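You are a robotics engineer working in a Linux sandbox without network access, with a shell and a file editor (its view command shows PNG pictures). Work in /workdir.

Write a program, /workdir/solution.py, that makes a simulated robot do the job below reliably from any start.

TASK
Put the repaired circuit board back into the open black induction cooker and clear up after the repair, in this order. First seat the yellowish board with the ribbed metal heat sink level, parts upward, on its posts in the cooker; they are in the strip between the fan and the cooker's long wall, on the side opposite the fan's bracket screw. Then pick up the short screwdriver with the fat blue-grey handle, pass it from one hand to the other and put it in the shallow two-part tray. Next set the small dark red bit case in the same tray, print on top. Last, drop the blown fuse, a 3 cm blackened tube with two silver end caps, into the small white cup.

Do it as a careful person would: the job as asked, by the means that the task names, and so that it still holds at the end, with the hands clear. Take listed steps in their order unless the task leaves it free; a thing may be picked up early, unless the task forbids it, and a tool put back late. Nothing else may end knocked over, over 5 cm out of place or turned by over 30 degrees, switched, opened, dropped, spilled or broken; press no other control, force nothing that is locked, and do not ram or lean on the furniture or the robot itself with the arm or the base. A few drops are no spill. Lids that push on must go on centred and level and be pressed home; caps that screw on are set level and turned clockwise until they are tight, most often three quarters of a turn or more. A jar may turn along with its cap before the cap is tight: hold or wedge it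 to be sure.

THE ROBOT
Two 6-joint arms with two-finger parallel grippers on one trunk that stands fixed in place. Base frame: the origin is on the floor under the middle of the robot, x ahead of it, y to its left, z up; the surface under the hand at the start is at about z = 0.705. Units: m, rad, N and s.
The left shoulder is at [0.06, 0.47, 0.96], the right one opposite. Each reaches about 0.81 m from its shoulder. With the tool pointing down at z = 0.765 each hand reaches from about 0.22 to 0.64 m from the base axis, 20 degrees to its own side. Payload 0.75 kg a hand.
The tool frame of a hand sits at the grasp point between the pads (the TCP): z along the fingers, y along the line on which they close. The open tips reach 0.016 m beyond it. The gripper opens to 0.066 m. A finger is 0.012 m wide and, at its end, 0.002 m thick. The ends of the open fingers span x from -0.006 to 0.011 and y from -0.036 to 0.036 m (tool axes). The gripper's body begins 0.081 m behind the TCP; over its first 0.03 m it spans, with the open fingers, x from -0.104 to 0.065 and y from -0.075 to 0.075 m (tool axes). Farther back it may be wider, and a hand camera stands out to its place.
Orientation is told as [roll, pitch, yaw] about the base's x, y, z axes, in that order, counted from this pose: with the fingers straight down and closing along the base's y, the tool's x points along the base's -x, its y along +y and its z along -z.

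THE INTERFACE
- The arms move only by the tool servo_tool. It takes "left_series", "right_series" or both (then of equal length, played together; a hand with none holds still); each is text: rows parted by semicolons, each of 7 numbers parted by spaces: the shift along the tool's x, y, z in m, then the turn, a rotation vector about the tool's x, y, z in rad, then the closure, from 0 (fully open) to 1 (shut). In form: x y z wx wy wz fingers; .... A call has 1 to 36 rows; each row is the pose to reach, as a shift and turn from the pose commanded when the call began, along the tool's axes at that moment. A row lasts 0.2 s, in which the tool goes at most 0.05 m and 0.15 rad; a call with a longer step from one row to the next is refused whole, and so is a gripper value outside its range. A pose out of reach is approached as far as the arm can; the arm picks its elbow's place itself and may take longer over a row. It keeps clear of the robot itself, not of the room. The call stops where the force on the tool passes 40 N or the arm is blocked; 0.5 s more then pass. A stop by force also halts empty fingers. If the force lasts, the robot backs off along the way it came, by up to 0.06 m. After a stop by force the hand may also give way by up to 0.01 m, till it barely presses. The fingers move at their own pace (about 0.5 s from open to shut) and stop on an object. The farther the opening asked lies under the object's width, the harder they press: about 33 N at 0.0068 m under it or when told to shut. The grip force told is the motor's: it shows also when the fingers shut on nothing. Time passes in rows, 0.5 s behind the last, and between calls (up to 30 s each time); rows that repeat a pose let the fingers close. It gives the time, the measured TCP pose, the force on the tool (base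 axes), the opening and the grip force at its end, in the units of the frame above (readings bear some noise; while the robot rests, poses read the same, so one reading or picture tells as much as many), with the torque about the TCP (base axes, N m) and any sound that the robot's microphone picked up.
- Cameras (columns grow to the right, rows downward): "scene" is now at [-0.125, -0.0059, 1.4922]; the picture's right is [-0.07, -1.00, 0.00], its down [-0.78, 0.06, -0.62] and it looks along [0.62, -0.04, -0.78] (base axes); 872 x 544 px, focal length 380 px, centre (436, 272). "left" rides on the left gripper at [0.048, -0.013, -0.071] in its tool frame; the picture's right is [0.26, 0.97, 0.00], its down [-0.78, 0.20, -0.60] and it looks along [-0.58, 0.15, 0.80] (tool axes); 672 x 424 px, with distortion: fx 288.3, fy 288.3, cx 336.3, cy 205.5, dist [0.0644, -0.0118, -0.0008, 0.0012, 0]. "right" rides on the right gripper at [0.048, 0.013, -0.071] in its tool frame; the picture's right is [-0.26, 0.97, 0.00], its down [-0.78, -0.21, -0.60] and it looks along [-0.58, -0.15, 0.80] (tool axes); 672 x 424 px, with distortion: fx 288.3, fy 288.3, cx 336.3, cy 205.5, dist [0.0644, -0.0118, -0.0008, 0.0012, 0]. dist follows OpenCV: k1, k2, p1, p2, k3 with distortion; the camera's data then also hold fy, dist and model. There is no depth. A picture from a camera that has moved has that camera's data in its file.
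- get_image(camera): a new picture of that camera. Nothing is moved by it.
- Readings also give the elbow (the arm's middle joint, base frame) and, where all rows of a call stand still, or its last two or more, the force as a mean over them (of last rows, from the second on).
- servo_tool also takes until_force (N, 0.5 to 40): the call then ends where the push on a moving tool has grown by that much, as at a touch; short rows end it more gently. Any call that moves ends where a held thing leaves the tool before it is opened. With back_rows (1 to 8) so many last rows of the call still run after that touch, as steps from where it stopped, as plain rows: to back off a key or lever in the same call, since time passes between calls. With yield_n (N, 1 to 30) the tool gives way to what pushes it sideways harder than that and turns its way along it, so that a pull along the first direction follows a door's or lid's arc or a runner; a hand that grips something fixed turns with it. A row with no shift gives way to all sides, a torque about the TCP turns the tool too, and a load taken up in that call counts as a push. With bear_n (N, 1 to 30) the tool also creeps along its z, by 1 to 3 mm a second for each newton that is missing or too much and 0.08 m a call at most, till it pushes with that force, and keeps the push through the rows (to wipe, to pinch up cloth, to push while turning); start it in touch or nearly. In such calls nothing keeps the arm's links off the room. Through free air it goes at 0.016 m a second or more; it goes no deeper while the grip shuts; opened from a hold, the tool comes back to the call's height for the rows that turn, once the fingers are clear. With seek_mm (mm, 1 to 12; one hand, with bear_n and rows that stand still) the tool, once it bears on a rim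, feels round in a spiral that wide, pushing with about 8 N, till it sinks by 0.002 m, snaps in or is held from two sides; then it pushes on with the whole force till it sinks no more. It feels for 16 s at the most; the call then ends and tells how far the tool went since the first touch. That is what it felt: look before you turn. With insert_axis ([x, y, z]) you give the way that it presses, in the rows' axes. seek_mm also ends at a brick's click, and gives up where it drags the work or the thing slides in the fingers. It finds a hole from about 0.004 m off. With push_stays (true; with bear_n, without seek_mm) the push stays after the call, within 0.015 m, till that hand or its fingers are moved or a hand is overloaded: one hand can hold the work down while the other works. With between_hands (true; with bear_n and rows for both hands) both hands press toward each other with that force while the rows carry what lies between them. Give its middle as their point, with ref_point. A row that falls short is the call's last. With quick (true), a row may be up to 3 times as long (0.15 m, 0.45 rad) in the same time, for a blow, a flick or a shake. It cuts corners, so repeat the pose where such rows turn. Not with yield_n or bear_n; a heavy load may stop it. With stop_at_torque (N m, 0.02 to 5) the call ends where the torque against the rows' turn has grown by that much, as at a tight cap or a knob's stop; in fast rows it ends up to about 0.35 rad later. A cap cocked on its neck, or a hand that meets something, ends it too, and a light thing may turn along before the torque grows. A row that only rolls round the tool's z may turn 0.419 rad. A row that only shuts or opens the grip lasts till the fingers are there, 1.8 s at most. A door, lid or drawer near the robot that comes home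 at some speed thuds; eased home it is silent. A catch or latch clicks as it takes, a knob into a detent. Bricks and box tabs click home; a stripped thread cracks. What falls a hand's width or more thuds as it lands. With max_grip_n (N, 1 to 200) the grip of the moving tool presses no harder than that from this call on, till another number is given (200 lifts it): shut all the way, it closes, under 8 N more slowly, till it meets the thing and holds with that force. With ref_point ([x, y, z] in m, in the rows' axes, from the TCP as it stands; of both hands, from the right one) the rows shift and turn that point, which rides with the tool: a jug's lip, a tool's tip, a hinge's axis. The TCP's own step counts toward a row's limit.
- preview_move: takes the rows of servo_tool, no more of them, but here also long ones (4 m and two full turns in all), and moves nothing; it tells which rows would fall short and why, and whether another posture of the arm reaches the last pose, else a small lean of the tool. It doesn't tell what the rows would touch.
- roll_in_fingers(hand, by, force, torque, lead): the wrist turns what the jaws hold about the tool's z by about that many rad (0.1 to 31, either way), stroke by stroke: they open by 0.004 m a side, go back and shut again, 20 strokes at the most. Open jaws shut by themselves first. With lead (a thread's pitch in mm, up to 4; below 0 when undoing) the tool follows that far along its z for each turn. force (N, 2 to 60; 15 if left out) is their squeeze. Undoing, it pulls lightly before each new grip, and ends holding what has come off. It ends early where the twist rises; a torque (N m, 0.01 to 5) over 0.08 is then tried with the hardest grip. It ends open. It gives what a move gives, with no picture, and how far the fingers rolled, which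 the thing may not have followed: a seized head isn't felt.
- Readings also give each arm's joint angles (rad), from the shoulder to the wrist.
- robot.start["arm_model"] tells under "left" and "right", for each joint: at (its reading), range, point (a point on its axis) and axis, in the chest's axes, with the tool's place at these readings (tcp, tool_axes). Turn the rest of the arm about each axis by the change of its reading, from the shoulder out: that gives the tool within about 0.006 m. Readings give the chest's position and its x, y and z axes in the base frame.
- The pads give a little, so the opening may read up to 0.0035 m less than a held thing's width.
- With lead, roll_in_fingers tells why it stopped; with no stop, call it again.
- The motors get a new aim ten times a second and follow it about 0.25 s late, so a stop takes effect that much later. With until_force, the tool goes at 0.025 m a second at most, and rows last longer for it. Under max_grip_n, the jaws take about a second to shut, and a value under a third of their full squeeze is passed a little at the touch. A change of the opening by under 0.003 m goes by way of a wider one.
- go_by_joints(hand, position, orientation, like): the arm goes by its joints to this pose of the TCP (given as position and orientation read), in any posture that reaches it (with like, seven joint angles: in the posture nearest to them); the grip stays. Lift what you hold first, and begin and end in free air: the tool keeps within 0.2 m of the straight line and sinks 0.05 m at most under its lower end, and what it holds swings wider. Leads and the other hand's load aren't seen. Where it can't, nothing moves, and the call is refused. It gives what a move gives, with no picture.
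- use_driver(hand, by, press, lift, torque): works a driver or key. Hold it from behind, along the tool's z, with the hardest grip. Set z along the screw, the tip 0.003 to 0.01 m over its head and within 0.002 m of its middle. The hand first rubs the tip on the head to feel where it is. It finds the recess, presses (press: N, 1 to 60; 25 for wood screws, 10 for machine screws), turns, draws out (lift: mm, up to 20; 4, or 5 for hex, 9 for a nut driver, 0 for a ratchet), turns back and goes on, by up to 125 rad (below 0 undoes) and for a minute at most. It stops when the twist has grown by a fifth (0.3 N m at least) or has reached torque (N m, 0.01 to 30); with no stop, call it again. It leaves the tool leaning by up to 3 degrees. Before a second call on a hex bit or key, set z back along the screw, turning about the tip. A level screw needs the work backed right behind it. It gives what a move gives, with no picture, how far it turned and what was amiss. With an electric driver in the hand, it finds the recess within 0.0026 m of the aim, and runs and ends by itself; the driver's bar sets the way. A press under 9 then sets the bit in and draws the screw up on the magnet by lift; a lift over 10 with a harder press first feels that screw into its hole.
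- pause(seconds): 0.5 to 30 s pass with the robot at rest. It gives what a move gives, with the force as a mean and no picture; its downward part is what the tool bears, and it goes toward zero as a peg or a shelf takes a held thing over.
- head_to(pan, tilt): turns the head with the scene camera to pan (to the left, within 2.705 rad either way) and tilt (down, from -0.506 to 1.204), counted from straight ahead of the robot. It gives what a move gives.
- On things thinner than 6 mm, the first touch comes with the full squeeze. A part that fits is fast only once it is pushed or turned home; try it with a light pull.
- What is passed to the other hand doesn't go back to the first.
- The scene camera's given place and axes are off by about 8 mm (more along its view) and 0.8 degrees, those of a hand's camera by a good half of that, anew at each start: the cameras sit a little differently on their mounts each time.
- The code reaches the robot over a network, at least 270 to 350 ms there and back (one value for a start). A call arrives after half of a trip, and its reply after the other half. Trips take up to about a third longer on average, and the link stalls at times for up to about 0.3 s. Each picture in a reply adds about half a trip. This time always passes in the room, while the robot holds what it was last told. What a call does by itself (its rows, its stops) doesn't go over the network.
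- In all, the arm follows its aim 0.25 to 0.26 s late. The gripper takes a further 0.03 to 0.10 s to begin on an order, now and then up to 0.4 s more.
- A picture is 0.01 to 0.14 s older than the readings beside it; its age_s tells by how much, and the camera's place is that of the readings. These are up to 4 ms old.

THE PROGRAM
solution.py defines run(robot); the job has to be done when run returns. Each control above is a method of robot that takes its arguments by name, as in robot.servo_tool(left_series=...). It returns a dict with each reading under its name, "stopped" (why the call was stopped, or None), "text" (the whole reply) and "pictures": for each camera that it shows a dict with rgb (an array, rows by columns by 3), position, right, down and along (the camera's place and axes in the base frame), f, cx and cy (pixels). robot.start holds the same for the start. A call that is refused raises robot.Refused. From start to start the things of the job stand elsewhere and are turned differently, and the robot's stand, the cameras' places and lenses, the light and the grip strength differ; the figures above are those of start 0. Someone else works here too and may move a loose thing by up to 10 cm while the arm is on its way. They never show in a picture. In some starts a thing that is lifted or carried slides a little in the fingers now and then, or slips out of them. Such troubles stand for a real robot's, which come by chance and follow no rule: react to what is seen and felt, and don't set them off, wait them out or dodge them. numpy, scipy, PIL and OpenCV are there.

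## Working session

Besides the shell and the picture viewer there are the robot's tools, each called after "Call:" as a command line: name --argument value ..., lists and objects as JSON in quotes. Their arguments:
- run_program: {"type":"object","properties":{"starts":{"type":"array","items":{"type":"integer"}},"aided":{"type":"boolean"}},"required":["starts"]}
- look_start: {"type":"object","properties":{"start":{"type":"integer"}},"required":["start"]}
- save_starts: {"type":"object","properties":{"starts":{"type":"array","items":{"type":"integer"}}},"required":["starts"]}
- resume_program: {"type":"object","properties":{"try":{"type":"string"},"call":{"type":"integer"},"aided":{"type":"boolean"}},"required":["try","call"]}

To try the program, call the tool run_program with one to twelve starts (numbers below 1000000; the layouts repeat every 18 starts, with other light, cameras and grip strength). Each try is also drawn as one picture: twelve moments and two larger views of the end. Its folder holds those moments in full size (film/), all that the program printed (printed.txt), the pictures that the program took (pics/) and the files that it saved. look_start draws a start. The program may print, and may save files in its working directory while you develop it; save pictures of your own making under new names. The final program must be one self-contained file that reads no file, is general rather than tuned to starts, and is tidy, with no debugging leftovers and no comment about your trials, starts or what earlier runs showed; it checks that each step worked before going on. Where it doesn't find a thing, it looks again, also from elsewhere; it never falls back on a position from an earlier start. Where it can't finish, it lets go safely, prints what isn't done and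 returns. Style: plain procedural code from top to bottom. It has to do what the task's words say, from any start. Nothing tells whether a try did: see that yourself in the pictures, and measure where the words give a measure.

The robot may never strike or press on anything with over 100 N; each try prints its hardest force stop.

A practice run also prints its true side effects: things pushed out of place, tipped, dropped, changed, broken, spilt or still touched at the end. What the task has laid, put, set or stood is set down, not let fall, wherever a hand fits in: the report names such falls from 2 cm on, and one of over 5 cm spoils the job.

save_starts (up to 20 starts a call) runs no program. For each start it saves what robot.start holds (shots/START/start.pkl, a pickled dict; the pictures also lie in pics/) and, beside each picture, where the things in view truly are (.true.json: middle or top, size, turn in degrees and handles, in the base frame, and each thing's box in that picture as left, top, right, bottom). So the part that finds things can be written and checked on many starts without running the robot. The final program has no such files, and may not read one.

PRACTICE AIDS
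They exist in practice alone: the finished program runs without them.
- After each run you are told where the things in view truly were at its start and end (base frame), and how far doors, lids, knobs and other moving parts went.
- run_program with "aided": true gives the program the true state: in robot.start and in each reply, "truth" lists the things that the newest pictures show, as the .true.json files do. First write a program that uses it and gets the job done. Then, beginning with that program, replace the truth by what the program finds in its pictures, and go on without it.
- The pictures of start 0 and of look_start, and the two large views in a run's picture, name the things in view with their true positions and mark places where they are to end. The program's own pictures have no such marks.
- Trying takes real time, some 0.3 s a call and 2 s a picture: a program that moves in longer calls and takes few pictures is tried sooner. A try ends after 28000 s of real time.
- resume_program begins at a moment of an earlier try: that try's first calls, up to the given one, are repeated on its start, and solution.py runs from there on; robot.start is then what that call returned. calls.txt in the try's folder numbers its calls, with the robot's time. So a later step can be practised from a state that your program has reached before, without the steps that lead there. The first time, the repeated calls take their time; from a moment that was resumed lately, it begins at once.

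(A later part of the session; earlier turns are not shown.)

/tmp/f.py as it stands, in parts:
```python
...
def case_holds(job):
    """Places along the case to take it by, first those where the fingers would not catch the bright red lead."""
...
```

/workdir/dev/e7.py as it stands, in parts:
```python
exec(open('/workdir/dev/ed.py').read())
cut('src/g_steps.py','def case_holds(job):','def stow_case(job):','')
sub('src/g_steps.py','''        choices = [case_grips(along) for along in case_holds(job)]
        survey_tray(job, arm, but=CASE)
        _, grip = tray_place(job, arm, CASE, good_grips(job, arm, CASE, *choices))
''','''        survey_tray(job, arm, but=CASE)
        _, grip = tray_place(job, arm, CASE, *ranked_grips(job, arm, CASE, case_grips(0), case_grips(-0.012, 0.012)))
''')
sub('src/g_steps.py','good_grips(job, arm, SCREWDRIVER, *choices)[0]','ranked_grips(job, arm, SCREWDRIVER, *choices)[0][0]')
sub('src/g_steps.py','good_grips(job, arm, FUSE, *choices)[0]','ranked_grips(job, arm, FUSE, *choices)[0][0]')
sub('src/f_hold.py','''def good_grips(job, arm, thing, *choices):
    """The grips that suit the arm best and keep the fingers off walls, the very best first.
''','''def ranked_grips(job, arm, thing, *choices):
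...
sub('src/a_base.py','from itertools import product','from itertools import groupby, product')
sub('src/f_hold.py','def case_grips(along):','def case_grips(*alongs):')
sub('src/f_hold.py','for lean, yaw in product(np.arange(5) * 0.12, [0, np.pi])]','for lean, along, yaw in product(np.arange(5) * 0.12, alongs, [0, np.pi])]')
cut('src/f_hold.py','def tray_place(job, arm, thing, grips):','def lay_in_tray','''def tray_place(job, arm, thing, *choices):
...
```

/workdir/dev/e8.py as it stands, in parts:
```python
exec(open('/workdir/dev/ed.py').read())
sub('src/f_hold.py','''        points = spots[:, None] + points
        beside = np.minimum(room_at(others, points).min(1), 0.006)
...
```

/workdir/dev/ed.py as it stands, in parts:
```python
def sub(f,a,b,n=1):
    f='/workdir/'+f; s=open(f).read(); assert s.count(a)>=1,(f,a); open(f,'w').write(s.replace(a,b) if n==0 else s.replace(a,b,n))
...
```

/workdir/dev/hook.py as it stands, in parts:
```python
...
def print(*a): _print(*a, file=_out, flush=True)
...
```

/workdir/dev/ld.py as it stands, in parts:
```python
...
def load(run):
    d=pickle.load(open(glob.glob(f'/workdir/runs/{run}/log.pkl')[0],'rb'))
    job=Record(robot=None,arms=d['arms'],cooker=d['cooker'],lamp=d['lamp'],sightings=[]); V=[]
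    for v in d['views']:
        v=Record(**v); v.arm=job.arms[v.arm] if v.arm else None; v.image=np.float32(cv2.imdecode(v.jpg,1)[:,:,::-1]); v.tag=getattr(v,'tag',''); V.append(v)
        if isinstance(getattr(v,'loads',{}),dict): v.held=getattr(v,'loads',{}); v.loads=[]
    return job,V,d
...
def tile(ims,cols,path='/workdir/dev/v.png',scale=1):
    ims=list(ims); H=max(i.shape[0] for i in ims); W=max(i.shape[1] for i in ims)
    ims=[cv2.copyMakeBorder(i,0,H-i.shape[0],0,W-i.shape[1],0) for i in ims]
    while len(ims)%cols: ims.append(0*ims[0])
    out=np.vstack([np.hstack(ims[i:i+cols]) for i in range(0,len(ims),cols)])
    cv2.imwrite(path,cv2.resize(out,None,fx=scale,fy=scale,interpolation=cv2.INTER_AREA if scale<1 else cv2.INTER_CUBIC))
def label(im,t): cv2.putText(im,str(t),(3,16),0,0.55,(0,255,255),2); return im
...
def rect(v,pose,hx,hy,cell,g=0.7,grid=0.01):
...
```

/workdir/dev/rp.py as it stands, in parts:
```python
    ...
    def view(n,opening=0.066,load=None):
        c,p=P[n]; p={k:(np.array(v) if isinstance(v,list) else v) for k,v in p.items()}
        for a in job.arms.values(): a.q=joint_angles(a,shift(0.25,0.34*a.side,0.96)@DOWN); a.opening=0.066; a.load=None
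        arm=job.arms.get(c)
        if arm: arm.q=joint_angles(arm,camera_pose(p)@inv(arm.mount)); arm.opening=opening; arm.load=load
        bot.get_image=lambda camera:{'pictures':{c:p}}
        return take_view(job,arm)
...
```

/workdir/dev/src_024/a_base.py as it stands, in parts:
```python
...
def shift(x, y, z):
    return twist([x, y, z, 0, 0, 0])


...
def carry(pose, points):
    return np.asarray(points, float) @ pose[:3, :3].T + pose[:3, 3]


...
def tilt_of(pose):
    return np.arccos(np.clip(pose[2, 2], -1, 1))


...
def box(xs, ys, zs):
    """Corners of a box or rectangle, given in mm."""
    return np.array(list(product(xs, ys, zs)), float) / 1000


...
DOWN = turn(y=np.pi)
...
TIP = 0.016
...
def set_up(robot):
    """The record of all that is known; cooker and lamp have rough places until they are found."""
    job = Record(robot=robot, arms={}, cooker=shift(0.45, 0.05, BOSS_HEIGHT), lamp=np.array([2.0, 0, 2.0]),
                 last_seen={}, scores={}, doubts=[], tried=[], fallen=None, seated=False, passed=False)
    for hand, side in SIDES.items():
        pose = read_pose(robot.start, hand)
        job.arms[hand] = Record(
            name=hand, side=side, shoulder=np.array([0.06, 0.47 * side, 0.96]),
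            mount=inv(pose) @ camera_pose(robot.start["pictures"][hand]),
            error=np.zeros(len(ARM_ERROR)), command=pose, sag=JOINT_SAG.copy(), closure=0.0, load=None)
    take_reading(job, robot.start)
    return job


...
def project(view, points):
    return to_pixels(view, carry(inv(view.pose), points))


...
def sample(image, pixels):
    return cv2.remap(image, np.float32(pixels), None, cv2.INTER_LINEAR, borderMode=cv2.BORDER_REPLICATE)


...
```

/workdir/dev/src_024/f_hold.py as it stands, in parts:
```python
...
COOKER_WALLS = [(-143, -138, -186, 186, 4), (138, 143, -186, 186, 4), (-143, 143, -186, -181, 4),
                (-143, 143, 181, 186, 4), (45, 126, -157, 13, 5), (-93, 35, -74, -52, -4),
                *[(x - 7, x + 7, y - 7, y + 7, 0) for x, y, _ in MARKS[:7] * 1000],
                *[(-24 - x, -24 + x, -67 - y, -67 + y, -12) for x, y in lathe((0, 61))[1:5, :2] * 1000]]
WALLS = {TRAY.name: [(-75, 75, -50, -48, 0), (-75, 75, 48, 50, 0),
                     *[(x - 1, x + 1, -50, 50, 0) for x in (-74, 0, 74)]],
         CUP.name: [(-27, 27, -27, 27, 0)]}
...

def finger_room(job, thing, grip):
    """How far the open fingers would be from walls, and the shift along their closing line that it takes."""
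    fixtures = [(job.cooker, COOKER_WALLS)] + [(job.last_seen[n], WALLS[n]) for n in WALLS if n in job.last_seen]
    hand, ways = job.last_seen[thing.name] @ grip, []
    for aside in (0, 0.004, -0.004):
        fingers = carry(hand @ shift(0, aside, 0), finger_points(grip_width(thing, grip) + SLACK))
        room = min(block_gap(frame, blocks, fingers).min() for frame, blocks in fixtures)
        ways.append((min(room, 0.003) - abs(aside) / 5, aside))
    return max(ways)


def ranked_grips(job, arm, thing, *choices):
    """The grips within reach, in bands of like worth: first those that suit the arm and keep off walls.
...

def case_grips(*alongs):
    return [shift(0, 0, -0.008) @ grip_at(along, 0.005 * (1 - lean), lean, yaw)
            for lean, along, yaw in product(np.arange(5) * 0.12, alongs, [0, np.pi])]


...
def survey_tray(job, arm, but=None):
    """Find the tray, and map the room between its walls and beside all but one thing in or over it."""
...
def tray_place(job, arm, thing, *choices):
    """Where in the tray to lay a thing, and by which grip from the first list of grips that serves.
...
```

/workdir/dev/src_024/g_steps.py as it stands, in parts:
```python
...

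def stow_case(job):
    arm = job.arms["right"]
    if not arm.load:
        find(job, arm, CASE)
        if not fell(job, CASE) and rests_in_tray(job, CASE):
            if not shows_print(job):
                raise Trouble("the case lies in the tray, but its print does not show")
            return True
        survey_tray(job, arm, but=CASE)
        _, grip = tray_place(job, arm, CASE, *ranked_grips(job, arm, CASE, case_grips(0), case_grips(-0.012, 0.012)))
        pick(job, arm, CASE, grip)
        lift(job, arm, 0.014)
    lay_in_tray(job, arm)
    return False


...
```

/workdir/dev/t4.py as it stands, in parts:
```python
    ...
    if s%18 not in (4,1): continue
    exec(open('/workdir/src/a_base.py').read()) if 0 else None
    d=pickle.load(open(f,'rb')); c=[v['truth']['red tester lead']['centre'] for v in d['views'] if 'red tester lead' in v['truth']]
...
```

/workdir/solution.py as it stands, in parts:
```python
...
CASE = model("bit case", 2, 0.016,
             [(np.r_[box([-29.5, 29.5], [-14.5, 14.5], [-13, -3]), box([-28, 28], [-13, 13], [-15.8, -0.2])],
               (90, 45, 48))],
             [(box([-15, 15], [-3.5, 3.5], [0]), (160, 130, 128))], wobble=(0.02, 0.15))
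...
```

View /workdir/dev/v.png

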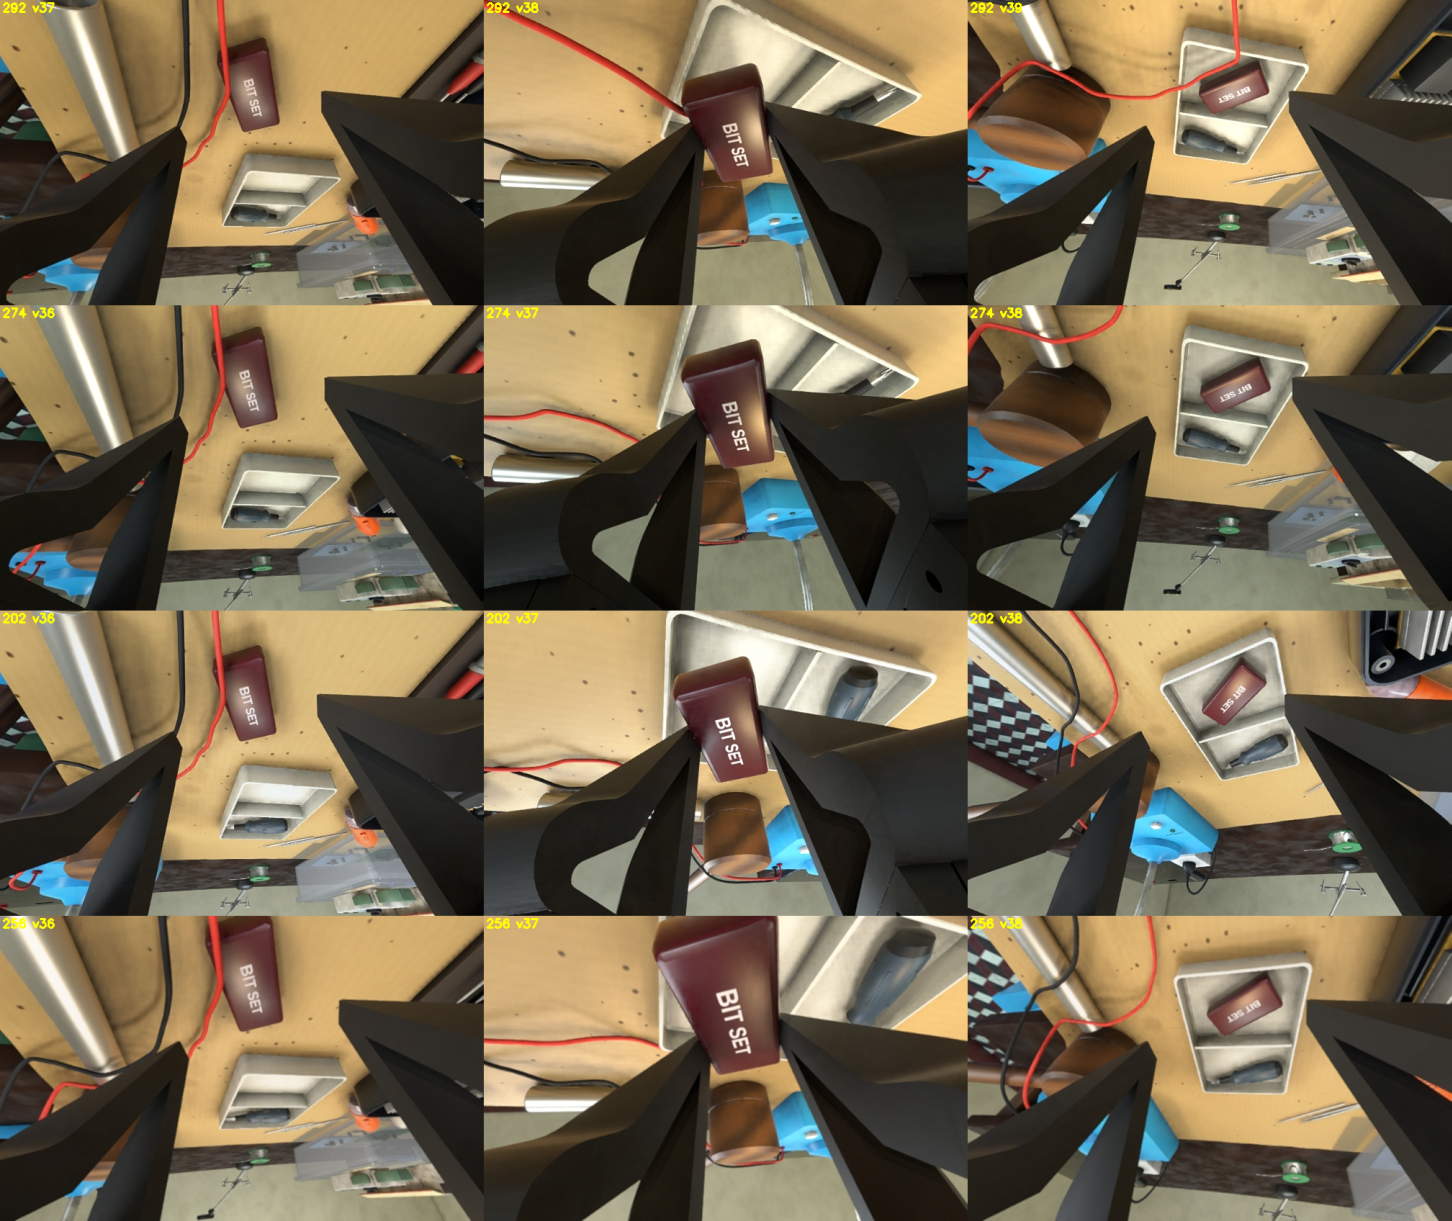

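```bash
cd /workdir && cp solution.py dev/solution_025.py && cat > dev/e9.py <<'EOF'
exec(open('/workdir/dev/ed.py').read())
sub('src/f_hold.py','''def finger_room(job, thing, grip):
    """How far the open fingers would be from walls, and the shift along their closing line that it takes."""
    fixtures = [(job.cooker, COOKER_WALLS)] + [(job.last_seen[n], WALLS[n]) for n in WALLS if n in job.last_seen]
''','''def note_lead(job, thing):
    """Treat the bright red lead as a wall where it runs beside a thing, lest a finger pinch it."""
    pose, spots = job.last_seen[thing.name], box(range(-30, 31, 2), np.r_[-30:-9, 10:31], [1])
    colours = np.array([sample(view.image, project(view, carry(pose, spots))[None])[0] for view in job.views])
    red = (colours[..., 0] - colours[..., 1] > 105).any(0)
    blocks = [(x - 4, x + 4, *sorted([y, 9 * y]), 3) for x, y, _ in spots[red] * 1000]
    job.leads = [(pose, blocks)] if blocks else []


def finger_room(job, thing, grip):
    """How far the open fingers would be from walls, and the shift along their closing line that it takes."""
    fixtures = [(job.cooker, COOKER_WALLS), *job.leads]
    fixtures += [(job.last_seen[name], walls) for name, walls in WALLS.items() if name in job.last_seen]
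''')
sub('src/a_base.py','doubts=[], tried=[],','doubts=[], tried=[], leads=[],')
sub('src/g_steps.py','''        survey_tray(job, arm, but=CASE)
''','''        note_lead(job, CASE)
        survey_tray(job, arm, but=CASE)
''')
EOF
python dev/e9.py; cat > dev/r10.py <<'EOF'
exec(open('/workdir/dev/rp.py').read())
ims=[]
for r in sys.argv[1:]:
    job,V,d=load(r); k=[v for v in V if any(n=='bit case' for n,_ in v.held.values())][0].n
    F=[n for n in d['notes'] if n[0]=='fit' and n[1]=='bit case' and len(n[2])==2 and n[2][1]<k]
    f=max([n for n in F if n[2]==F[-1][2]],key=lambda n:n[5][0][0]); P=f[5][0][1]
    job.last_seen={**d['last'],'bit case':P}; job.views=[V[n] for n in f[2]]; job.tried=[]; job.seated=True; R=job.arms['right']
    note_lead(job,CASE); t=time.time()
    G=ranked_grips(job,R,CASE,case_grips(0),case_grips(-0.012,0.012))[0]
    print(r,len(job.leads[0][1]) if job.leads else 0,'%.1fs'%(time.time()-t),[('%.0f'%((g@[0,0,TIP,1])[0]*1e3),'%.2f'%tilt_of(g@DOWN),*np.round(np.array(finger_room(job,CASE,g))*1e3,1).tolist()) for g in G])
    print('   ',[('%.0f'%(a*1e3),*np.round(np.array(finger_room(job,CASE,case_grips(a)[4]))*1e3,1).tolist()) for a in (-0.012,0,0.008,0.012,0.015,0.018)])
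    for v in job.views+[V[k-1]]: ims.append(label(rect(v,P@shift(0,0,0.001),0.04,0.04,0.0004),r[-3:]))
tile(ims,6)
EOF
timeout 500 python dev/r10.py 013_start130 015_start166 023_start292 023_start274 014_start145 023_start235 014_start147 023_start234
```

```text
013_start130 94 0.1s [('0', '0.00', -3.6, 0.0), ('1', '0.12', -3.9, 0.0), ('1', '0.24', -3.8, 0.0)]
    [('-12', -3.8, 0.0), ('0', -3.8, 0.0), ('8', -3.8, 0.0), ('12', -3.8, 0.0), ('15', -2.8, 4.0), ('18', -2.8, 4.0)]
015_start166 84 0.1s [('0', '0.00', -3.6, 0.0), ('1', '0.12', -3.9, 0.0), ('1', '0.24', -3.8, 0.0), ('1', '0.36', -3.8, 0.0), ('12', '0.00', -2.8, 4.0), ('13', '0.12', -2.8, 4.0)]
    [('-12', -3.8, 0.0), ('0', -3.8, 0.0), ('8', -3.8, 0.0), ('12', -3.0, 4.0), ('15', -2.8, 4.0), ('18', -2.2, 0.0)]
023_start292 94 0.1s [('0', '0.00', -3.6, 0.0), ('1', '0.12', -3.9, 0.0), ('1', '0.24', -3.8, 0.0)]
    [('-12', -3.8, 0.0), ('0', -3.8, 0.0), ('8', -3.8, 0.0), ('12', -3.8, 0.0), ('15', -2.8, 4.0), ('18', -2.8, 4.0)]
023_start274 80 0.1s [('0', '0.00', -3.6, 0.0), ('1', '0.12', -3.9, 0.0), ('1', '0.24', -3.8, 0.0)]
    [('-12', -3.8, 0.0), ('0', -3.8, 0.0), ('8', -3.8, 0.0), ('12', -3.8, 0.0), ('15', -2.8, 4.0), ('18', -2.2, 0.0)]
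014_start145 129 0.3s [('1', '0.24', 2.5, 0.0), ('1', '0.36', 2.6, 0.0), ('1', '0.12', 1.4, 0.0), ('1', '0.48', 2.7, 0.0), ('-12', '0.00', 3.0, 0.0), ('-13', '0.12', 3.0, 0.0), ('-12', '0.00', 3.0, 0.0), ('-11', '0.12', 3.0, 0.0), ('-13', '0.24', 3.0, 0.0), ('-11', '0.24', 3.0, 0.0)]
    [('-12', 3.0, 0.0), ('0', 2.5, 0.0), ('8', -3.4, 0.0), ('12', -3.4, 0.0), ('15', -3.7, 0.0), ('18', -3.6, 0.0)]
023_start235 91 0.2s [('1', '0.24', 2.5, 0.0), ('1', '0.36', 2.6, 0.0), ('1', '0.12', 1.4, 0.0), ('1', '0.48', 2.7, 0.0), ('-12', '0.00', 3.0, 0.0), ('-13', '0.12', 3.0, 0.0), ('-12', '0.00', 3.0, 0.0), ('-11', '0.12', 3.0, 0.0), ('-13', '0.24', 3.0, 0.0), ('-11', '0.24', 3.0, 0.0)]
    [('-12', 3.0, 0.0), ('0', 2.5, 0.0), ('8', -3.4, 0.0), ('12', -3.4, 0.0), ('15', -3.7, 0.0), ('18', -3.6, 0.0)]
014_start147 0 0.1s [('0', '0.00', 3.0, 0.0), ('1', '0.12', 3.0, 0.0), ('1', '0.24', 3.0, 0.0)]
    [('-12', 3.0, 0.0), ('0', 3.0, 0.0), ('8', 3.0, 0.0), ('12', 3.0, 0.0), ('15', 3.0, 0.0), ('18', 3.0, 0.0)]
023_start234 0 0.2s [('0', '0.00', 3.0, 0.0), ('1', '0.12', 3.0, 0.0), ('0', '0.00', 3.0, 0.0), ('-1', '0.12', 3.0, 0.0), ('1', '0.24', 3.0, 0.0), ('-1', '0.24', 3.0, 0.0), ('1', '0.36', 3.0, 0.0), ('-1', '0.36', 3.0, 0.0), ('1', '0.48', 3.0, 0.0)]
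    [('-12', 3.0, 0.0), ('0', 3.0, 0.0), ('8', 3.0, 0.0), ('12', 3.0, 0.0), ('15', 3.0, 0.0), ('18', 3.0, 0.0)]
```

View /workdir/dev/v.png

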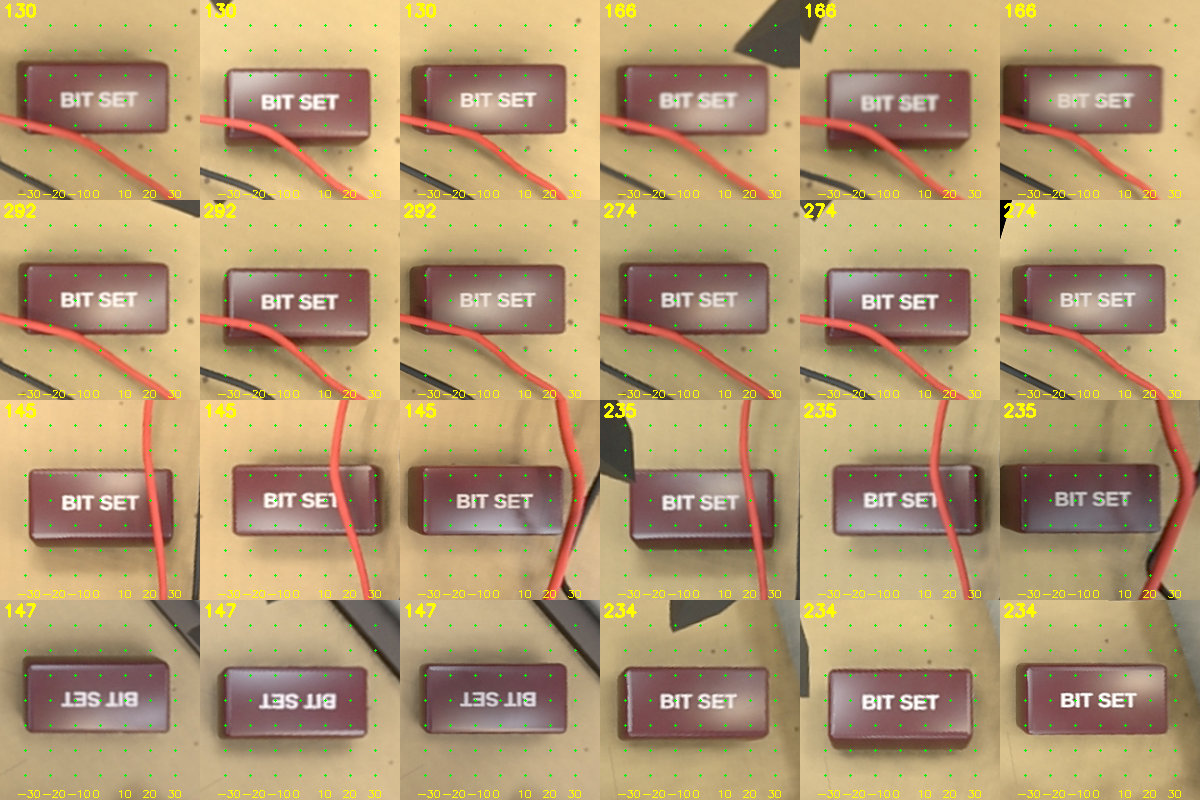

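```bash
cd /workdir && cp dev/src_024/*.py src/ && cat > dev/e10.py <<'EOF'
exec(open('/workdir/dev/ed.py').read())
sub('src/f_hold.py','def case_grips(*alongs):','def case_grips(along):')
sub('src/f_hold.py','for lean, along, yaw in product(np.arange(5) * 0.12, alongs, [0, np.pi])]','for lean, yaw in product(np.arange(5) * 0.12, [0, np.pi])]')
sub('src/g_steps.py','def stow_case(job):','''def case_holds(job):
    """Places along the case to take it by: the middle first, unless a finger would pinch the bright red lead there."""
    def lead_at(along):
        points = carry(job.last_seen[CASE.name] @ shift(along, 0, 0), box(range(-10, 11), range(-25, 26), [0]))
        colours = np.concatenate([sample(view.image, project(view, points)[None])[0] for view in job.views])
        return (colours[:, 0] - colours[:, 1] > 105).sum()

    return sorted([0, -0.014, 0.014], key=lambda along: lead_at(along) + 50 * (along != 0))


def stow_case(job):''')
sub('src/g_steps.py','''        survey_tray(job, arm, but=CASE)
        _, grip = tray_place(job, arm, CASE, *ranked_grips(job, arm, CASE, case_grips(0), case_grips(-0.012, 0.012)))
''','''        choices = [case_grips(along) for along in case_holds(job)]
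        survey_tray(job, arm, but=CASE)
        _, grip = tray_place(job, arm, CASE, *ranked_grips(job, arm, CASE, *choices))
''')
EOF
python dev/e10.py; cat > dev/r10.py <<'EOF'
exec(open('/workdir/dev/rp.py').read())
for r in sys.argv[1:]:
    job,V,d=load(r); k=[v for v in V if any(n=='bit case' for n,_ in v.held.values())][0].n
    F=[n for n in d['notes'] if n[0]=='fit' and n[1]=='bit case' and len(n[2])==2 and n[2][1]<k]
    f=max([n for n in F if n[2]==F[-1][2]],key=lambda n:n[5][0][0]); P=f[5][0][1]
    job.last_seen={**d['last'],'bit case':P}; job.views=[V[n] for n in f[2]]; job.tried=[]; job.seated=True; R=job.arms['right']
    def lead_at(along):
        points = carry(P @ shift(along, 0, 0), box(range(-10, 11), range(-25, 26), [0]))
        colours = np.concatenate([sample(view.image, project(view, points)[None])[0] for view in job.views])
        return int((colours[:, 0] - colours[:, 1] > 105).sum())
    H=case_holds(job); G=ranked_grips(job,R,CASE,*[case_grips(a) for a in H])[0]
    print(r,H,[lead_at(a) for a in (-0.014,0,0.014)],[('%.0f'%((g@[0,0,TIP,1])[0]*1e3),'%.2f'%tilt_of(g@DOWN)) for g in G])
EOF
timeout 500 python dev/r10.py 013_start130 015_start166 023_start292 023_start274 018_start202 014_start145 023_start235 014_start147 023_start234 023_start226; dev/mk.sh dev/full.py; awk 'length>120{print FILENAME": "FNR}' src/*.py
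```

```text
013_start130 [0.014, 0, -0.014] [144, 118, 19] [('14', '0.00'), ('15', '0.12'), ('15', '0.24'), ('15', '0.36')]
015_start166 [0.014, 0, -0.014] [144, 111, 12] [('14', '0.00'), ('15', '0.12'), ('15', '0.24'), ('15', '0.36')]
023_start292 [0.014, 0, -0.014] [148, 120, 20] [('14', '0.00'), ('15', '0.12'), ('15', '0.24'), ('15', '0.36')]
023_start274 [0.014, 0, -0.014] [125, 98, 15] [('14', '0.00'), ('15', '0.12'), ('15', '0.24'), ('15', '0.36')]
018_start202 [0.014, 0, -0.014] [148, 118, 18] [('14', '0.00'), ('15', '0.12'), ('15', '0.24'), ('15', '0.36')]
014_start145 [0, -0.014, 0.014] [0, 0, 354] [('0', '0.00'), ('-1', '0.12'), ('0', '0.00'), ('1', '0.12'), ('-1', '0.24'), ('1', '0.24'), ('-1', '0.36'), ('1', '0.36'), ('1', '0.48')]
023_start235 [0, -0.014, 0.014] [0, 0, 257] [('0', '0.00'), ('-1', '0.12'), ('0', '0.00'), ('1', '0.12'), ('-1', '0.24'), ('1', '0.24'), ('-1', '0.36'), ('1', '0.36'), ('1', '0.48')]
014_start147 [0, -0.014, 0.014] [0, 0, 0] [('0', '0.00'), ('1', '0.12'), ('1', '0.24')]
023_start234 [0, -0.014, 0.014] [0, 0, 0] [('0', '0.00'), ('1', '0.12'), ('0', '0.00'), ('-1', '0.12'), ('1', '0.24'), ('-1', '0.24'), ('1', '0.36'), ('-1', '0.36'), ('1', '0.48')]
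023_start226 [0, -0.014, 0.014] [0, 0, 0] [('0', '0.00'), ('-1', '0.12'), ('0', '0.00'), ('1', '0.12'), ('-1', '0.24'), ('1', '0.24'), ('-1', '0.36'), ('1', '0.36'), ('1', '0.48')]
```

Call:
run_program --starts '[130,166,292,220,94,76]' --aided true

```text
start 130: the program ran to its end; ended at 544 s after 198 calls; force stops 0; side effects: none; picture: runs/026_start130/film.png
truly, at the start (base frame, m): cooker circuit board middle [0.496, -0.029, 0.756], turned -116.0 degrees; stubby screwdriver middle [0.421, 0.218, 0.717], turned -90.0 degrees; sorting tray middle [0.606, -0.195, 0.716], turned -3.0 degrees; dark red bit case middle [0.452, -0.253, 0.713], turned 25.0 degrees; blackened fuse middle [0.43, 0.139, 0.716], turned -90.0 degrees; parts washing cup middle [0.64, 0.19, 0.73], turned -90.0 degrees; red-tipped tester probe middle [0.388, -0.123, 0.716], turned 3.0 degrees; black-tipped tester probe middle [0.386, -0.11, 0.716], turned 3.0 degrees; flat steel bar middle [0.362, -0.122, 0.708], turned -178.0 degrees; fan bracket screw middle [0.367, 0.023, 0.729], turned -88.0 degrees; lamp shade middle [0.655, -0.242, 1.047], turned to -0.0 degrees (shut -25.0, open 25.0); cooker fan rotor middle [0.431, 0.016, 0.718], turned to -0.0 degrees (shut 0.0, open 360.0); red tester lead middle [0.477, -0.312, 0.73]; fan motor middle [0.339, -0.319, 0.726], turned -70.0 degrees; black tester lead middle [0.461, -0.323, 0.731]; round steel tube middle [0.493, -0.344, 0.716], turned -2.0 degrees
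truly, at the end (base frame, m): cooker circuit board middle [0.542, 0.015, 0.728], turned -88.0 degrees; cooker's board posts top [0.541, 0.015, 0.715], turned -88.0 degrees; stubby screwdriver middle [0.657, -0.198, 0.717], turned -79.0 degrees; sorting tray middle [0.606, -0.195, 0.716], turned -2.0 degrees; dark red bit case middle [0.571, -0.191, 0.716], turned -62.0 degrees; blackened fuse middle [0.638, 0.198, 0.712], turned 3.0 degrees; parts washing cup middle [0.64, 0.19, 0.73], turned -90.0 degrees; cooker mains cord middle [0.342, 0.37, 0.752]; stiff wire offcut middle [0.366, 0.375, 0.755], turned -5.0 degrees; stiff wire offcut middle [0.357, 0.399, 0.753], turned -9.0 degrees; bridge rectifier middle [0.33, 0.389, 0.734], turned -119.0 degrees; stiff wire offcut middle [0.361, 0.393, 0.747], turned 128.0 degrees; stiff wire offcut middle [0.379, 0.379, 0.757], turned 53.0 degrees; relay middle [0.362, 0.365, 0.74], turned -103.0 degrees; turntable motor middle [0.376, 0.415, 0.757], turned -81.0 degrees; fan motor middle [0.339, -0.319, 0.726], turned -70.0 degrees
truly, parts that move: lamp shade turns from -25 (shut) to 25 (open) degrees: -0 at the start, -0 to -0 on the way, -0 at the end; cooker fan rotor turns from 0 (shut) to 360 (open) degrees: -0 at the start, -0 to -0 on the way, 0 at the end; digital multimeter dial turns from 0 (shut) to 135 (open) degrees: -0 at the start, -0 to -0 on the way, -0 at the end; torch switch slides from 0 (shut) to 5 (open) mm: 0 at the start, 0 to 0 on the way, 0 at the end; lamp switch slides from 0 (shut) to 8 (open) mm: 8 at the start, 8 to 8 on the way, 8 at the end; clamp meter jaw lever turns from 0 (shut) to 24 (open) degrees: -0 at the start, -0 to -0 on the way, -0 at the end; small fan rotor turns from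 0 (shut) to 360 (open) degrees: 0 at the start, 0 to 0 on the way, 0 at the end

start 166: the program ran to its end; ended at 553 s after 191 calls; force stops 0; side effects: none; picture: runs/026_start166/film.png
truly, at the start (base frame, m): cooker circuit board middle [0.496, -0.029, 0.756], turned -116.0 degrees; stubby screwdriver middle [0.422, 0.218, 0.717], turned -90.0 degrees; sorting tray middle [0.606, -0.195, 0.716], turned -3.0 degrees; dark red bit case middle [0.452, -0.253, 0.713], turned 25.0 degrees; blackened fuse middle [0.43, 0.139, 0.716], turned -90.0 degrees; parts washing cup middle [0.64, 0.19, 0.73], turned -90.0 degrees; black-tipped tester probe middle [0.386, -0.11, 0.716], turned 3.0 degrees; red-tipped tester probe middle [0.388, -0.123, 0.716], turned 3.0 degrees; flat steel bar middle [0.362, -0.122, 0.708], turned -178.0 degrees; fan bracket screw middle [0.367, 0.023, 0.729], turned -88.0 degrees; cooker fan rotor middle [0.431, 0.016, 0.718], turned to -0.0 degrees (shut 0.0, open 360.0); fan motor middle [0.339, -0.32, 0.726], turned -70.0 degrees; black tester lead middle [0.461, -0.323, 0.731]; lamp shade middle [0.655, -0.242, 1.047], turned to -0.0 degrees (shut -25.0, open 25.0); red tester lead middle [0.477, -0.312, 0.73]; induction cooker base middle [0.448, 0.084, 0.725], turned -88.0 degrees
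truly, at the end (base frame, m): cooker circuit board middle [0.541, 0.014, 0.728], turned -88.0 degrees; cooker's board posts top [0.541, 0.015, 0.715], turned -88.0 degrees; stubby screwdriver middle [0.662, -0.201, 0.717], turned -74.0 degrees; sorting tray middle [0.606, -0.195, 0.716], turned -3.0 degrees; dark red bit case middle [0.572, -0.19, 0.716], turned -63.0 degrees; blackened fuse middle [0.639, 0.189, 0.712], turned -9.0 degrees; parts washing cup middle [0.64, 0.19, 0.73], turned -90.0 degrees; cooker mains cord middle [0.342, 0.37, 0.752]; stiff wire offcut middle [0.366, 0.375, 0.755], turned -5.0 degrees; stiff wire offcut middle [0.357, 0.398, 0.753], turned -9.0 degrees; stiff wire offcut middle [0.361, 0.393, 0.747], turned 128.0 degrees; stiff wire offcut middle [0.379, 0.379, 0.757], turned 53.0 degrees; relay middle [0.362, 0.365, 0.74], turned -103.0 degrees; turntable motor middle [0.376, 0.415, 0.757], turned -81.0 degrees; fan motor middle [0.339, -0.32, 0.726], turned -70.0 degrees; red biscuit tin middle [0.363, 0.393, 0.737], turned -90.0 degrees
truly, parts that move: cooker fan rotor turns from 0 (shut) to 360 (open) degrees: -0 at the start, -0 to -0 on the way, -0 at the end; lamp shade turns from -25 (shut) to 25 (open) degrees: -0 at the start, -0 to -0 on the way, -0 at the end; digital multimeter dial turns from 0 (shut) to 135 (open) degrees: -0 at the start, -0 to -0 on the way, -0 at the end; torch switch slides from 0 (shut) to 5 (open) mm: 0 at the start, 0 to 0 on the way, 0 at the end; lamp switch slides from 0 (shut) to 8 (open) mm: 8 at the start, 8 to 8 on the way, 8 at the end; clamp meter jaw lever turns from 0 (shut) to 24 (open) degrees: -0 at the start, -0 to -0 on the way, -0 at the end; small fan rotor turns from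 0 (shut) to 360 (open) degrees: 0 at the start, 0 to 0 on the way, 0 at the end

start 292: the program ran to its end; ended at 637 s after 224 calls; force stops 0; side effects: none; picture: runs/026_start292/film.png
truly, at the start (base frame, m): cooker circuit board middle [0.496, -0.029, 0.756], turned -116.0 degrees; stubby screwdriver middle [0.422, 0.218, 0.717], turned -90.0 degrees; sorting tray middle [0.606, -0.195, 0.716], turned -3.0 degrees; dark red bit case middle [0.452, -0.253, 0.713], turned 25.0 degrees; blackened fuse middle [0.43, 0.139, 0.716], turned -90.0 degrees; parts washing cup middle [0.64, 0.19, 0.73], turned -90.0 degrees; lamp shade middle [0.655, -0.242, 1.047], turned to -0.0 degrees (shut -25.0, open 25.0); fan motor middle [0.339, -0.32, 0.726], turned -70.0 degrees; red-tipped tester probe middle [0.388, -0.123, 0.716], turned 3.0 degrees; black-tipped tester probe middle [0.386, -0.11, 0.716], turned 3.0 degrees; flat steel bar middle [0.362, -0.122, 0.708], turned -178.0 degrees; black tester lead middle [0.461, -0.323, 0.731]; red tester lead middle [0.477, -0.312, 0.73]; fan bracket screw middle [0.367, 0.023, 0.729], turned -88.0 degrees; induction cooker base middle [0.448, 0.084, 0.725], turned -88.0 degrees; round steel tube middle [0.493, -0.344, 0.716], turned -2.0 degrees
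truly, at the end (base frame, m): cooker circuit board middle [0.542, 0.015, 0.728], turned -88.0 degrees; cooker's board posts top [0.541, 0.015, 0.715], turned -88.0 degrees; stubby screwdriver middle [0.659, -0.194, 0.717], turned 67.0 degrees; sorting tray middle [0.604, -0.195, 0.716], turned -3.0 degrees; dark red bit case middle [0.566, -0.195, 0.716], turned -63.0 degrees; blackened fuse middle [0.643, 0.191, 0.712], turned -62.0 degrees; parts washing cup middle [0.64, 0.19, 0.73], turned -90.0 degrees; cooker mains cord middle [0.342, 0.37, 0.752]; stiff wire offcut middle [0.366, 0.375, 0.755], turned -5.0 degrees; stiff wire offcut middle [0.357, 0.398, 0.753], turned -9.0 degrees; bridge rectifier middle [0.331, 0.389, 0.734], turned -119.0 degrees; stiff wire offcut middle [0.361, 0.393, 0.747], turned 128.0 degrees; stiff wire offcut middle [0.379, 0.379, 0.757], turned 53.0 degrees; relay middle [0.362, 0.365, 0.74], turned -103.0 degrees; turntable motor middle [0.376, 0.415, 0.757], turned -81.0 degrees; fan motor middle [0.339, -0.32, 0.726], turned -70.0 degrees
truly, parts that move: lamp shade turns from -25 (shut) to 25 (open) degrees: -0 at the start, -0 to -0 on the way, -0 at the end; digital multimeter dial turns from 0 (shut) to 135 (open) degrees: -0 at the start, -0 to -0 on the way, -0 at the end; cooker fan rotor turns from 0 (shut) to 360 (open) degrees: -0 at the start, -0 to -0 on the way, 0 at the end; torch switch slides from 0 (shut) to 5 (open) mm: 0 at the start, 0 to 0 on the way, 0 at the end; lamp switch slides from 0 (shut) to 8 (open) mm: 8 at the start, 8 to 8 on the way, 8 at the end; clamp meter jaw lever turns from 0 (shut) to 24 (open) degrees: -0 at the start, -0 to -0 on the way, -0 at the end; small fan rotor turns from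 0 (shut) to 360 (open) degrees: 0 at the start, 0 to 0 on the way, 0 at the end

start 220: the program ran to its end; ended at 534 s after 190 calls; force stops 0; side effects: none; picture: runs/026_start220/film.png
truly, at the start (base frame, m): cooker circuit board middle [0.496, -0.029, 0.756], turned -116.0 degrees; stubby screwdriver middle [0.422, 0.218, 0.717], turned -90.0 degrees; sorting tray middle [0.606, -0.195, 0.716], turned -3.0 degrees; dark red bit case middle [0.452, -0.253, 0.713], turned 25.0 degrees; blackened fuse middle [0.43, 0.139, 0.716], turned -90.0 degrees; parts washing cup middle [0.64, 0.19, 0.73], turned -90.0 degrees; fan bracket screw middle [0.367, 0.023, 0.729], turned -88.0 degrees; induction cooker base middle [0.448, 0.084, 0.725], turned -88.0 degrees; stiff wire offcut middle [0.366, 0.375, 0.755], turned -5.0 degrees; red meter probe middle [0.369, 0.305, 0.71], turned 176.0 degrees; cooker mains cord middle [0.342, 0.37, 0.752]; digital multimeter dial middle [0.503, 0.317, 0.743], turned to -0.0 degrees (shut 0.0, open 135.0); black meter probe middle [0.374, 0.313, 0.71], turned 174.0 degrees; stiff wire offcut middle [0.379, 0.379, 0.757], turned 53.0 degrees; relay middle [0.362, 0.365, 0.74], turned -103.0 degrees; capacitor middle [0.392, 0.365, 0.737], turned 105.0 degrees
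truly, at the end (base frame, m): cooker circuit board middle [0.542, 0.015, 0.728], turned -88.0 degrees; cooker's board posts top [0.541, 0.015, 0.715], turned -88.0 degrees; stubby screwdriver middle [0.655, -0.195, 0.717], turned -74.0 degrees; sorting tray middle [0.604, -0.195, 0.716], turned -2.0 degrees; dark red bit case middle [0.567, -0.193, 0.716], turned -61.0 degrees; parts washing cup middle [0.639, 0.192, 0.73], turned -89.0 degrees; cooker mains cord middle [0.342, 0.37, 0.752]; stiff wire offcut middle [0.366, 0.375, 0.755], turned -5.0 degrees; stiff wire offcut middle [0.357, 0.398, 0.753], turned -9.0 degrees; bridge rectifier middle [0.331, 0.389, 0.734], turned -119.0 degrees; stiff wire offcut middle [0.361, 0.393, 0.747], turned 128.0 degrees; stiff wire offcut middle [0.379, 0.379, 0.757], turned 53.0 degrees; relay middle [0.362, 0.365, 0.74], turned -103.0 degrees; turntable motor middle [0.376, 0.415, 0.757], turned -81.0 degrees; fan motor middle [0.339, -0.32, 0.726], turned -70.0 degrees; red biscuit tin middle [0.363, 0.393, 0.737], turned -90.0 degrees
truly, parts that move: digital multimeter dial turns from 0 (shut) to 135 (open) degrees: -0 at the start, -0 to -0 on the way, -0 at the end; cooker fan rotor turns from 0 (shut) to 360 (open) degrees: -0 at the start, -0 to -0 on the way, -0 at the end; torch switch slides from 0 (shut) to 5 (open) mm: 0 at the start, 0 to 0 on the way, 0 at the end; lamp shade turns from -25 (shut) to 25 (open) degrees: -0 at the start, -0 to -0 on the way, -0 at the end; lamp switch slides from 0 (shut) to 8 (open) mm: 8 at the start, 8 to 8 on the way, 8 at the end; clamp meter jaw lever turns from 0 (shut) to 24 (open) degrees: -0 at the start, -0 to -0 on the way, -0 at the end; small fan rotor turns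 from 0 (shut) to 360 (open) degrees: 0 at the start, 0 to 0 on the way, 0 at the end

start 94: the program ran to its end; ended at 570 s after 207 calls; force stops 0; side effects: none; picture: runs/026_start94/film.png
truly, at the start (base frame, m): cooker circuit board middle [0.496, -0.029, 0.756], turned -116.0 degrees; cooker's board posts top [0.541, 0.015, 0.715], turned -88.0 degrees; stubby screwdriver middle [0.422, 0.218, 0.717], turned -90.0 degrees; sorting tray middle [0.606, -0.195, 0.716], turned -3.0 degrees; dark red bit case middle [0.452, -0.253, 0.713], turned 25.0 degrees; blackened fuse middle [0.43, 0.139, 0.716], turned -90.0 degrees; parts washing cup middle [0.64, 0.19, 0.73], turned -90.0 degrees; lamp shade middle [0.655, -0.242, 1.047], turned to -0.0 degrees (shut -25.0, open 25.0); red tester lead middle [0.477, -0.312, 0.73]; black tester lead middle [0.461, -0.323, 0.731]; fan bracket screw middle [0.367, 0.023, 0.729], turned -88.0 degrees; induction cooker base middle [0.448, 0.084, 0.725], turned -88.0 degrees; red-tipped tester probe middle [0.388, -0.123, 0.716], turned 3.0 degrees; fan motor middle [0.339, -0.32, 0.726], turned -70.0 degrees; cooker fan rotor middle [0.431, 0.016, 0.718], turned to -0.0 degrees (shut 0.0, open 360.0); black-tipped tester probe middle [0.386, -0.11, 0.716], turned 3.0 degrees
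truly, at the end (base frame, m): cooker circuit board middle [0.544, 0.016, 0.728], turned -88.0 degrees; cooker's board posts top [0.541, 0.015, 0.715], turned -88.0 degrees; stubby screwdriver middle [0.662, -0.196, 0.717], turned 68.0 degrees; sorting tray middle [0.605, -0.195, 0.716], turned -3.0 degrees; dark red bit case middle [0.568, -0.194, 0.716], turned -63.0 degrees; blackened fuse middle [0.636, 0.185, 0.712], turned -34.0 degrees; parts washing cup middle [0.638, 0.193, 0.73], turned -88.0 degrees; cooker mains cord middle [0.342, 0.37, 0.752]; stiff wire offcut middle [0.366, 0.375, 0.755], turned -5.0 degrees; stiff wire offcut middle [0.357, 0.398, 0.753], turned -9.0 degrees; stiff wire offcut middle [0.361, 0.393, 0.747], turned 128.0 degrees; stiff wire offcut middle [0.379, 0.379, 0.757], turned 53.0 degrees; relay middle [0.362, 0.365, 0.74], turned -103.0 degrees; fan motor middle [0.339, -0.32, 0.726], turned -70.0 degrees; turntable motor middle [0.376, 0.415, 0.757], turned -81.0 degrees; red biscuit tin middle [0.363, 0.393, 0.737], turned -90.0 degrees
truly, parts that move: lamp shade turns from -25 (shut) to 25 (open) degrees: -0 at the start, -0 to -0 on the way, -0 at the end; cooker fan rotor turns from 0 (shut) to 360 (open) degrees: -0 at the start, -0 to -0 on the way, 0 at the end; digital multimeter dial turns from 0 (shut) to 135 (open) degrees: -0 at the start, -0 to -0 on the way, -0 at the end; torch switch slides from 0 (shut) to 5 (open) mm: 0 at the start, 0 to 0 on the way, 0 at the end; lamp switch slides from 0 (shut) to 8 (open) mm: 8 at the start, 8 to 8 on the way, 8 at the end; small fan rotor turns from 0 (shut) to 360 (open) degrees: 0 at the start, 0 to 0 on the way, 0 at the end

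start 76: the program ran to its end; ended at 542 s after 191 calls; force stops 0; side effects: none; picture: runs/026_start76/film.png
truly, at the start (base frame, m): cooker circuit board middle [0.496, -0.029, 0.756], turned -116.0 degrees; stubby screwdriver middle [0.422, 0.218, 0.717], turned -90.0 degrees; sorting tray middle [0.606, -0.195, 0.716], turned -3.0 degrees; dark red bit case middle [0.452, -0.253, 0.713], turned 25.0 degrees; blackened fuse middle [0.43, 0.139, 0.716], turned -90.0 degrees; parts washing cup middle [0.64, 0.19, 0.73], turned -90.0 degrees; red-tipped tester probe middle [0.388, -0.123, 0.716], turned 3.0 degrees; black-tipped tester probe middle [0.386, -0.11, 0.716], turned 3.0 degrees; flat steel bar middle [0.362, -0.122, 0.708], turned -178.0 degrees; lamp shade middle [0.655, -0.242, 1.047], turned to -0.0 degrees (shut -25.0, open 25.0); fan motor middle [0.339, -0.32, 0.726], turned -70.0 degrees; black tester lead middle [0.461, -0.323, 0.731]; red tester lead middle [0.477, -0.312, 0.73]; fan bracket screw middle [0.367, 0.023, 0.729], turned -88.0 degrees; cooker fan rotor middle [0.431, 0.016, 0.718], turned to -0.0 degrees (shut 0.0, open 360.0); round steel tube middle [0.493, -0.344, 0.716], turned -2.0 degrees
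truly, at the end (base frame, m): cooker circuit board middle [0.543, 0.016, 0.728], turned -89.0 degrees; cooker's board posts top [0.541, 0.015, 0.715], turned -88.0 degrees; stubby screwdriver middle [0.66, -0.194, 0.717], turned 67.0 degrees; sorting tray middle [0.605, -0.195, 0.716], turned -3.0 degrees; dark red bit case middle [0.566, -0.194, 0.716], turned -62.0 degrees; blackened fuse middle [0.634, 0.191, 0.712], turned -73.0 degrees; parts washing cup middle [0.639, 0.192, 0.73], turned -88.0 degrees; cooker mains cord middle [0.342, 0.37, 0.752]; stiff wire offcut middle [0.366, 0.375, 0.755], turned -5.0 degrees; stiff wire offcut middle [0.357, 0.398, 0.753], turned -9.0 degrees; bridge rectifier middle [0.331, 0.389, 0.734], turned -119.0 degrees; fan motor middle [0.339, -0.32, 0.726], turned -70.0 degrees; stiff wire offcut middle [0.361, 0.393, 0.747], turned 128.0 degrees; stiff wire offcut middle [0.379, 0.379, 0.757], turned 53.0 degrees; relay middle [0.362, 0.365, 0.74], turned -103.0 degrees; turntable motor middle [0.376, 0.415, 0.757], turned -81.0 degrees
truly, parts that move: lamp shade turns from -25 (shut) to 25 (open) degrees: -0 at the start, -0 to -0 on the way, -0 at the end; cooker fan rotor turns from 0 (shut) to 360 (open) degrees: -0 at the start, -0 to -0 on the way, -0 at the end; digital multimeter dial turns from 0 (shut) to 135 (open) degrees: -0 at the start, -0 to -0 on the way, -0 at the end; torch switch slides from 0 (shut) to 5 (open) mm: 0 at the start, 0 to 0 on the way, 0 at the end; lamp switch slides from 0 (shut) to 8 (open) mm: 8 at the start, 8 to 8 on the way, 8 at the end; small fan rotor turns from 0 (shut) to 360 (open) degrees: 0 at the start, 0 to 0 on the way, 0 at the end
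```

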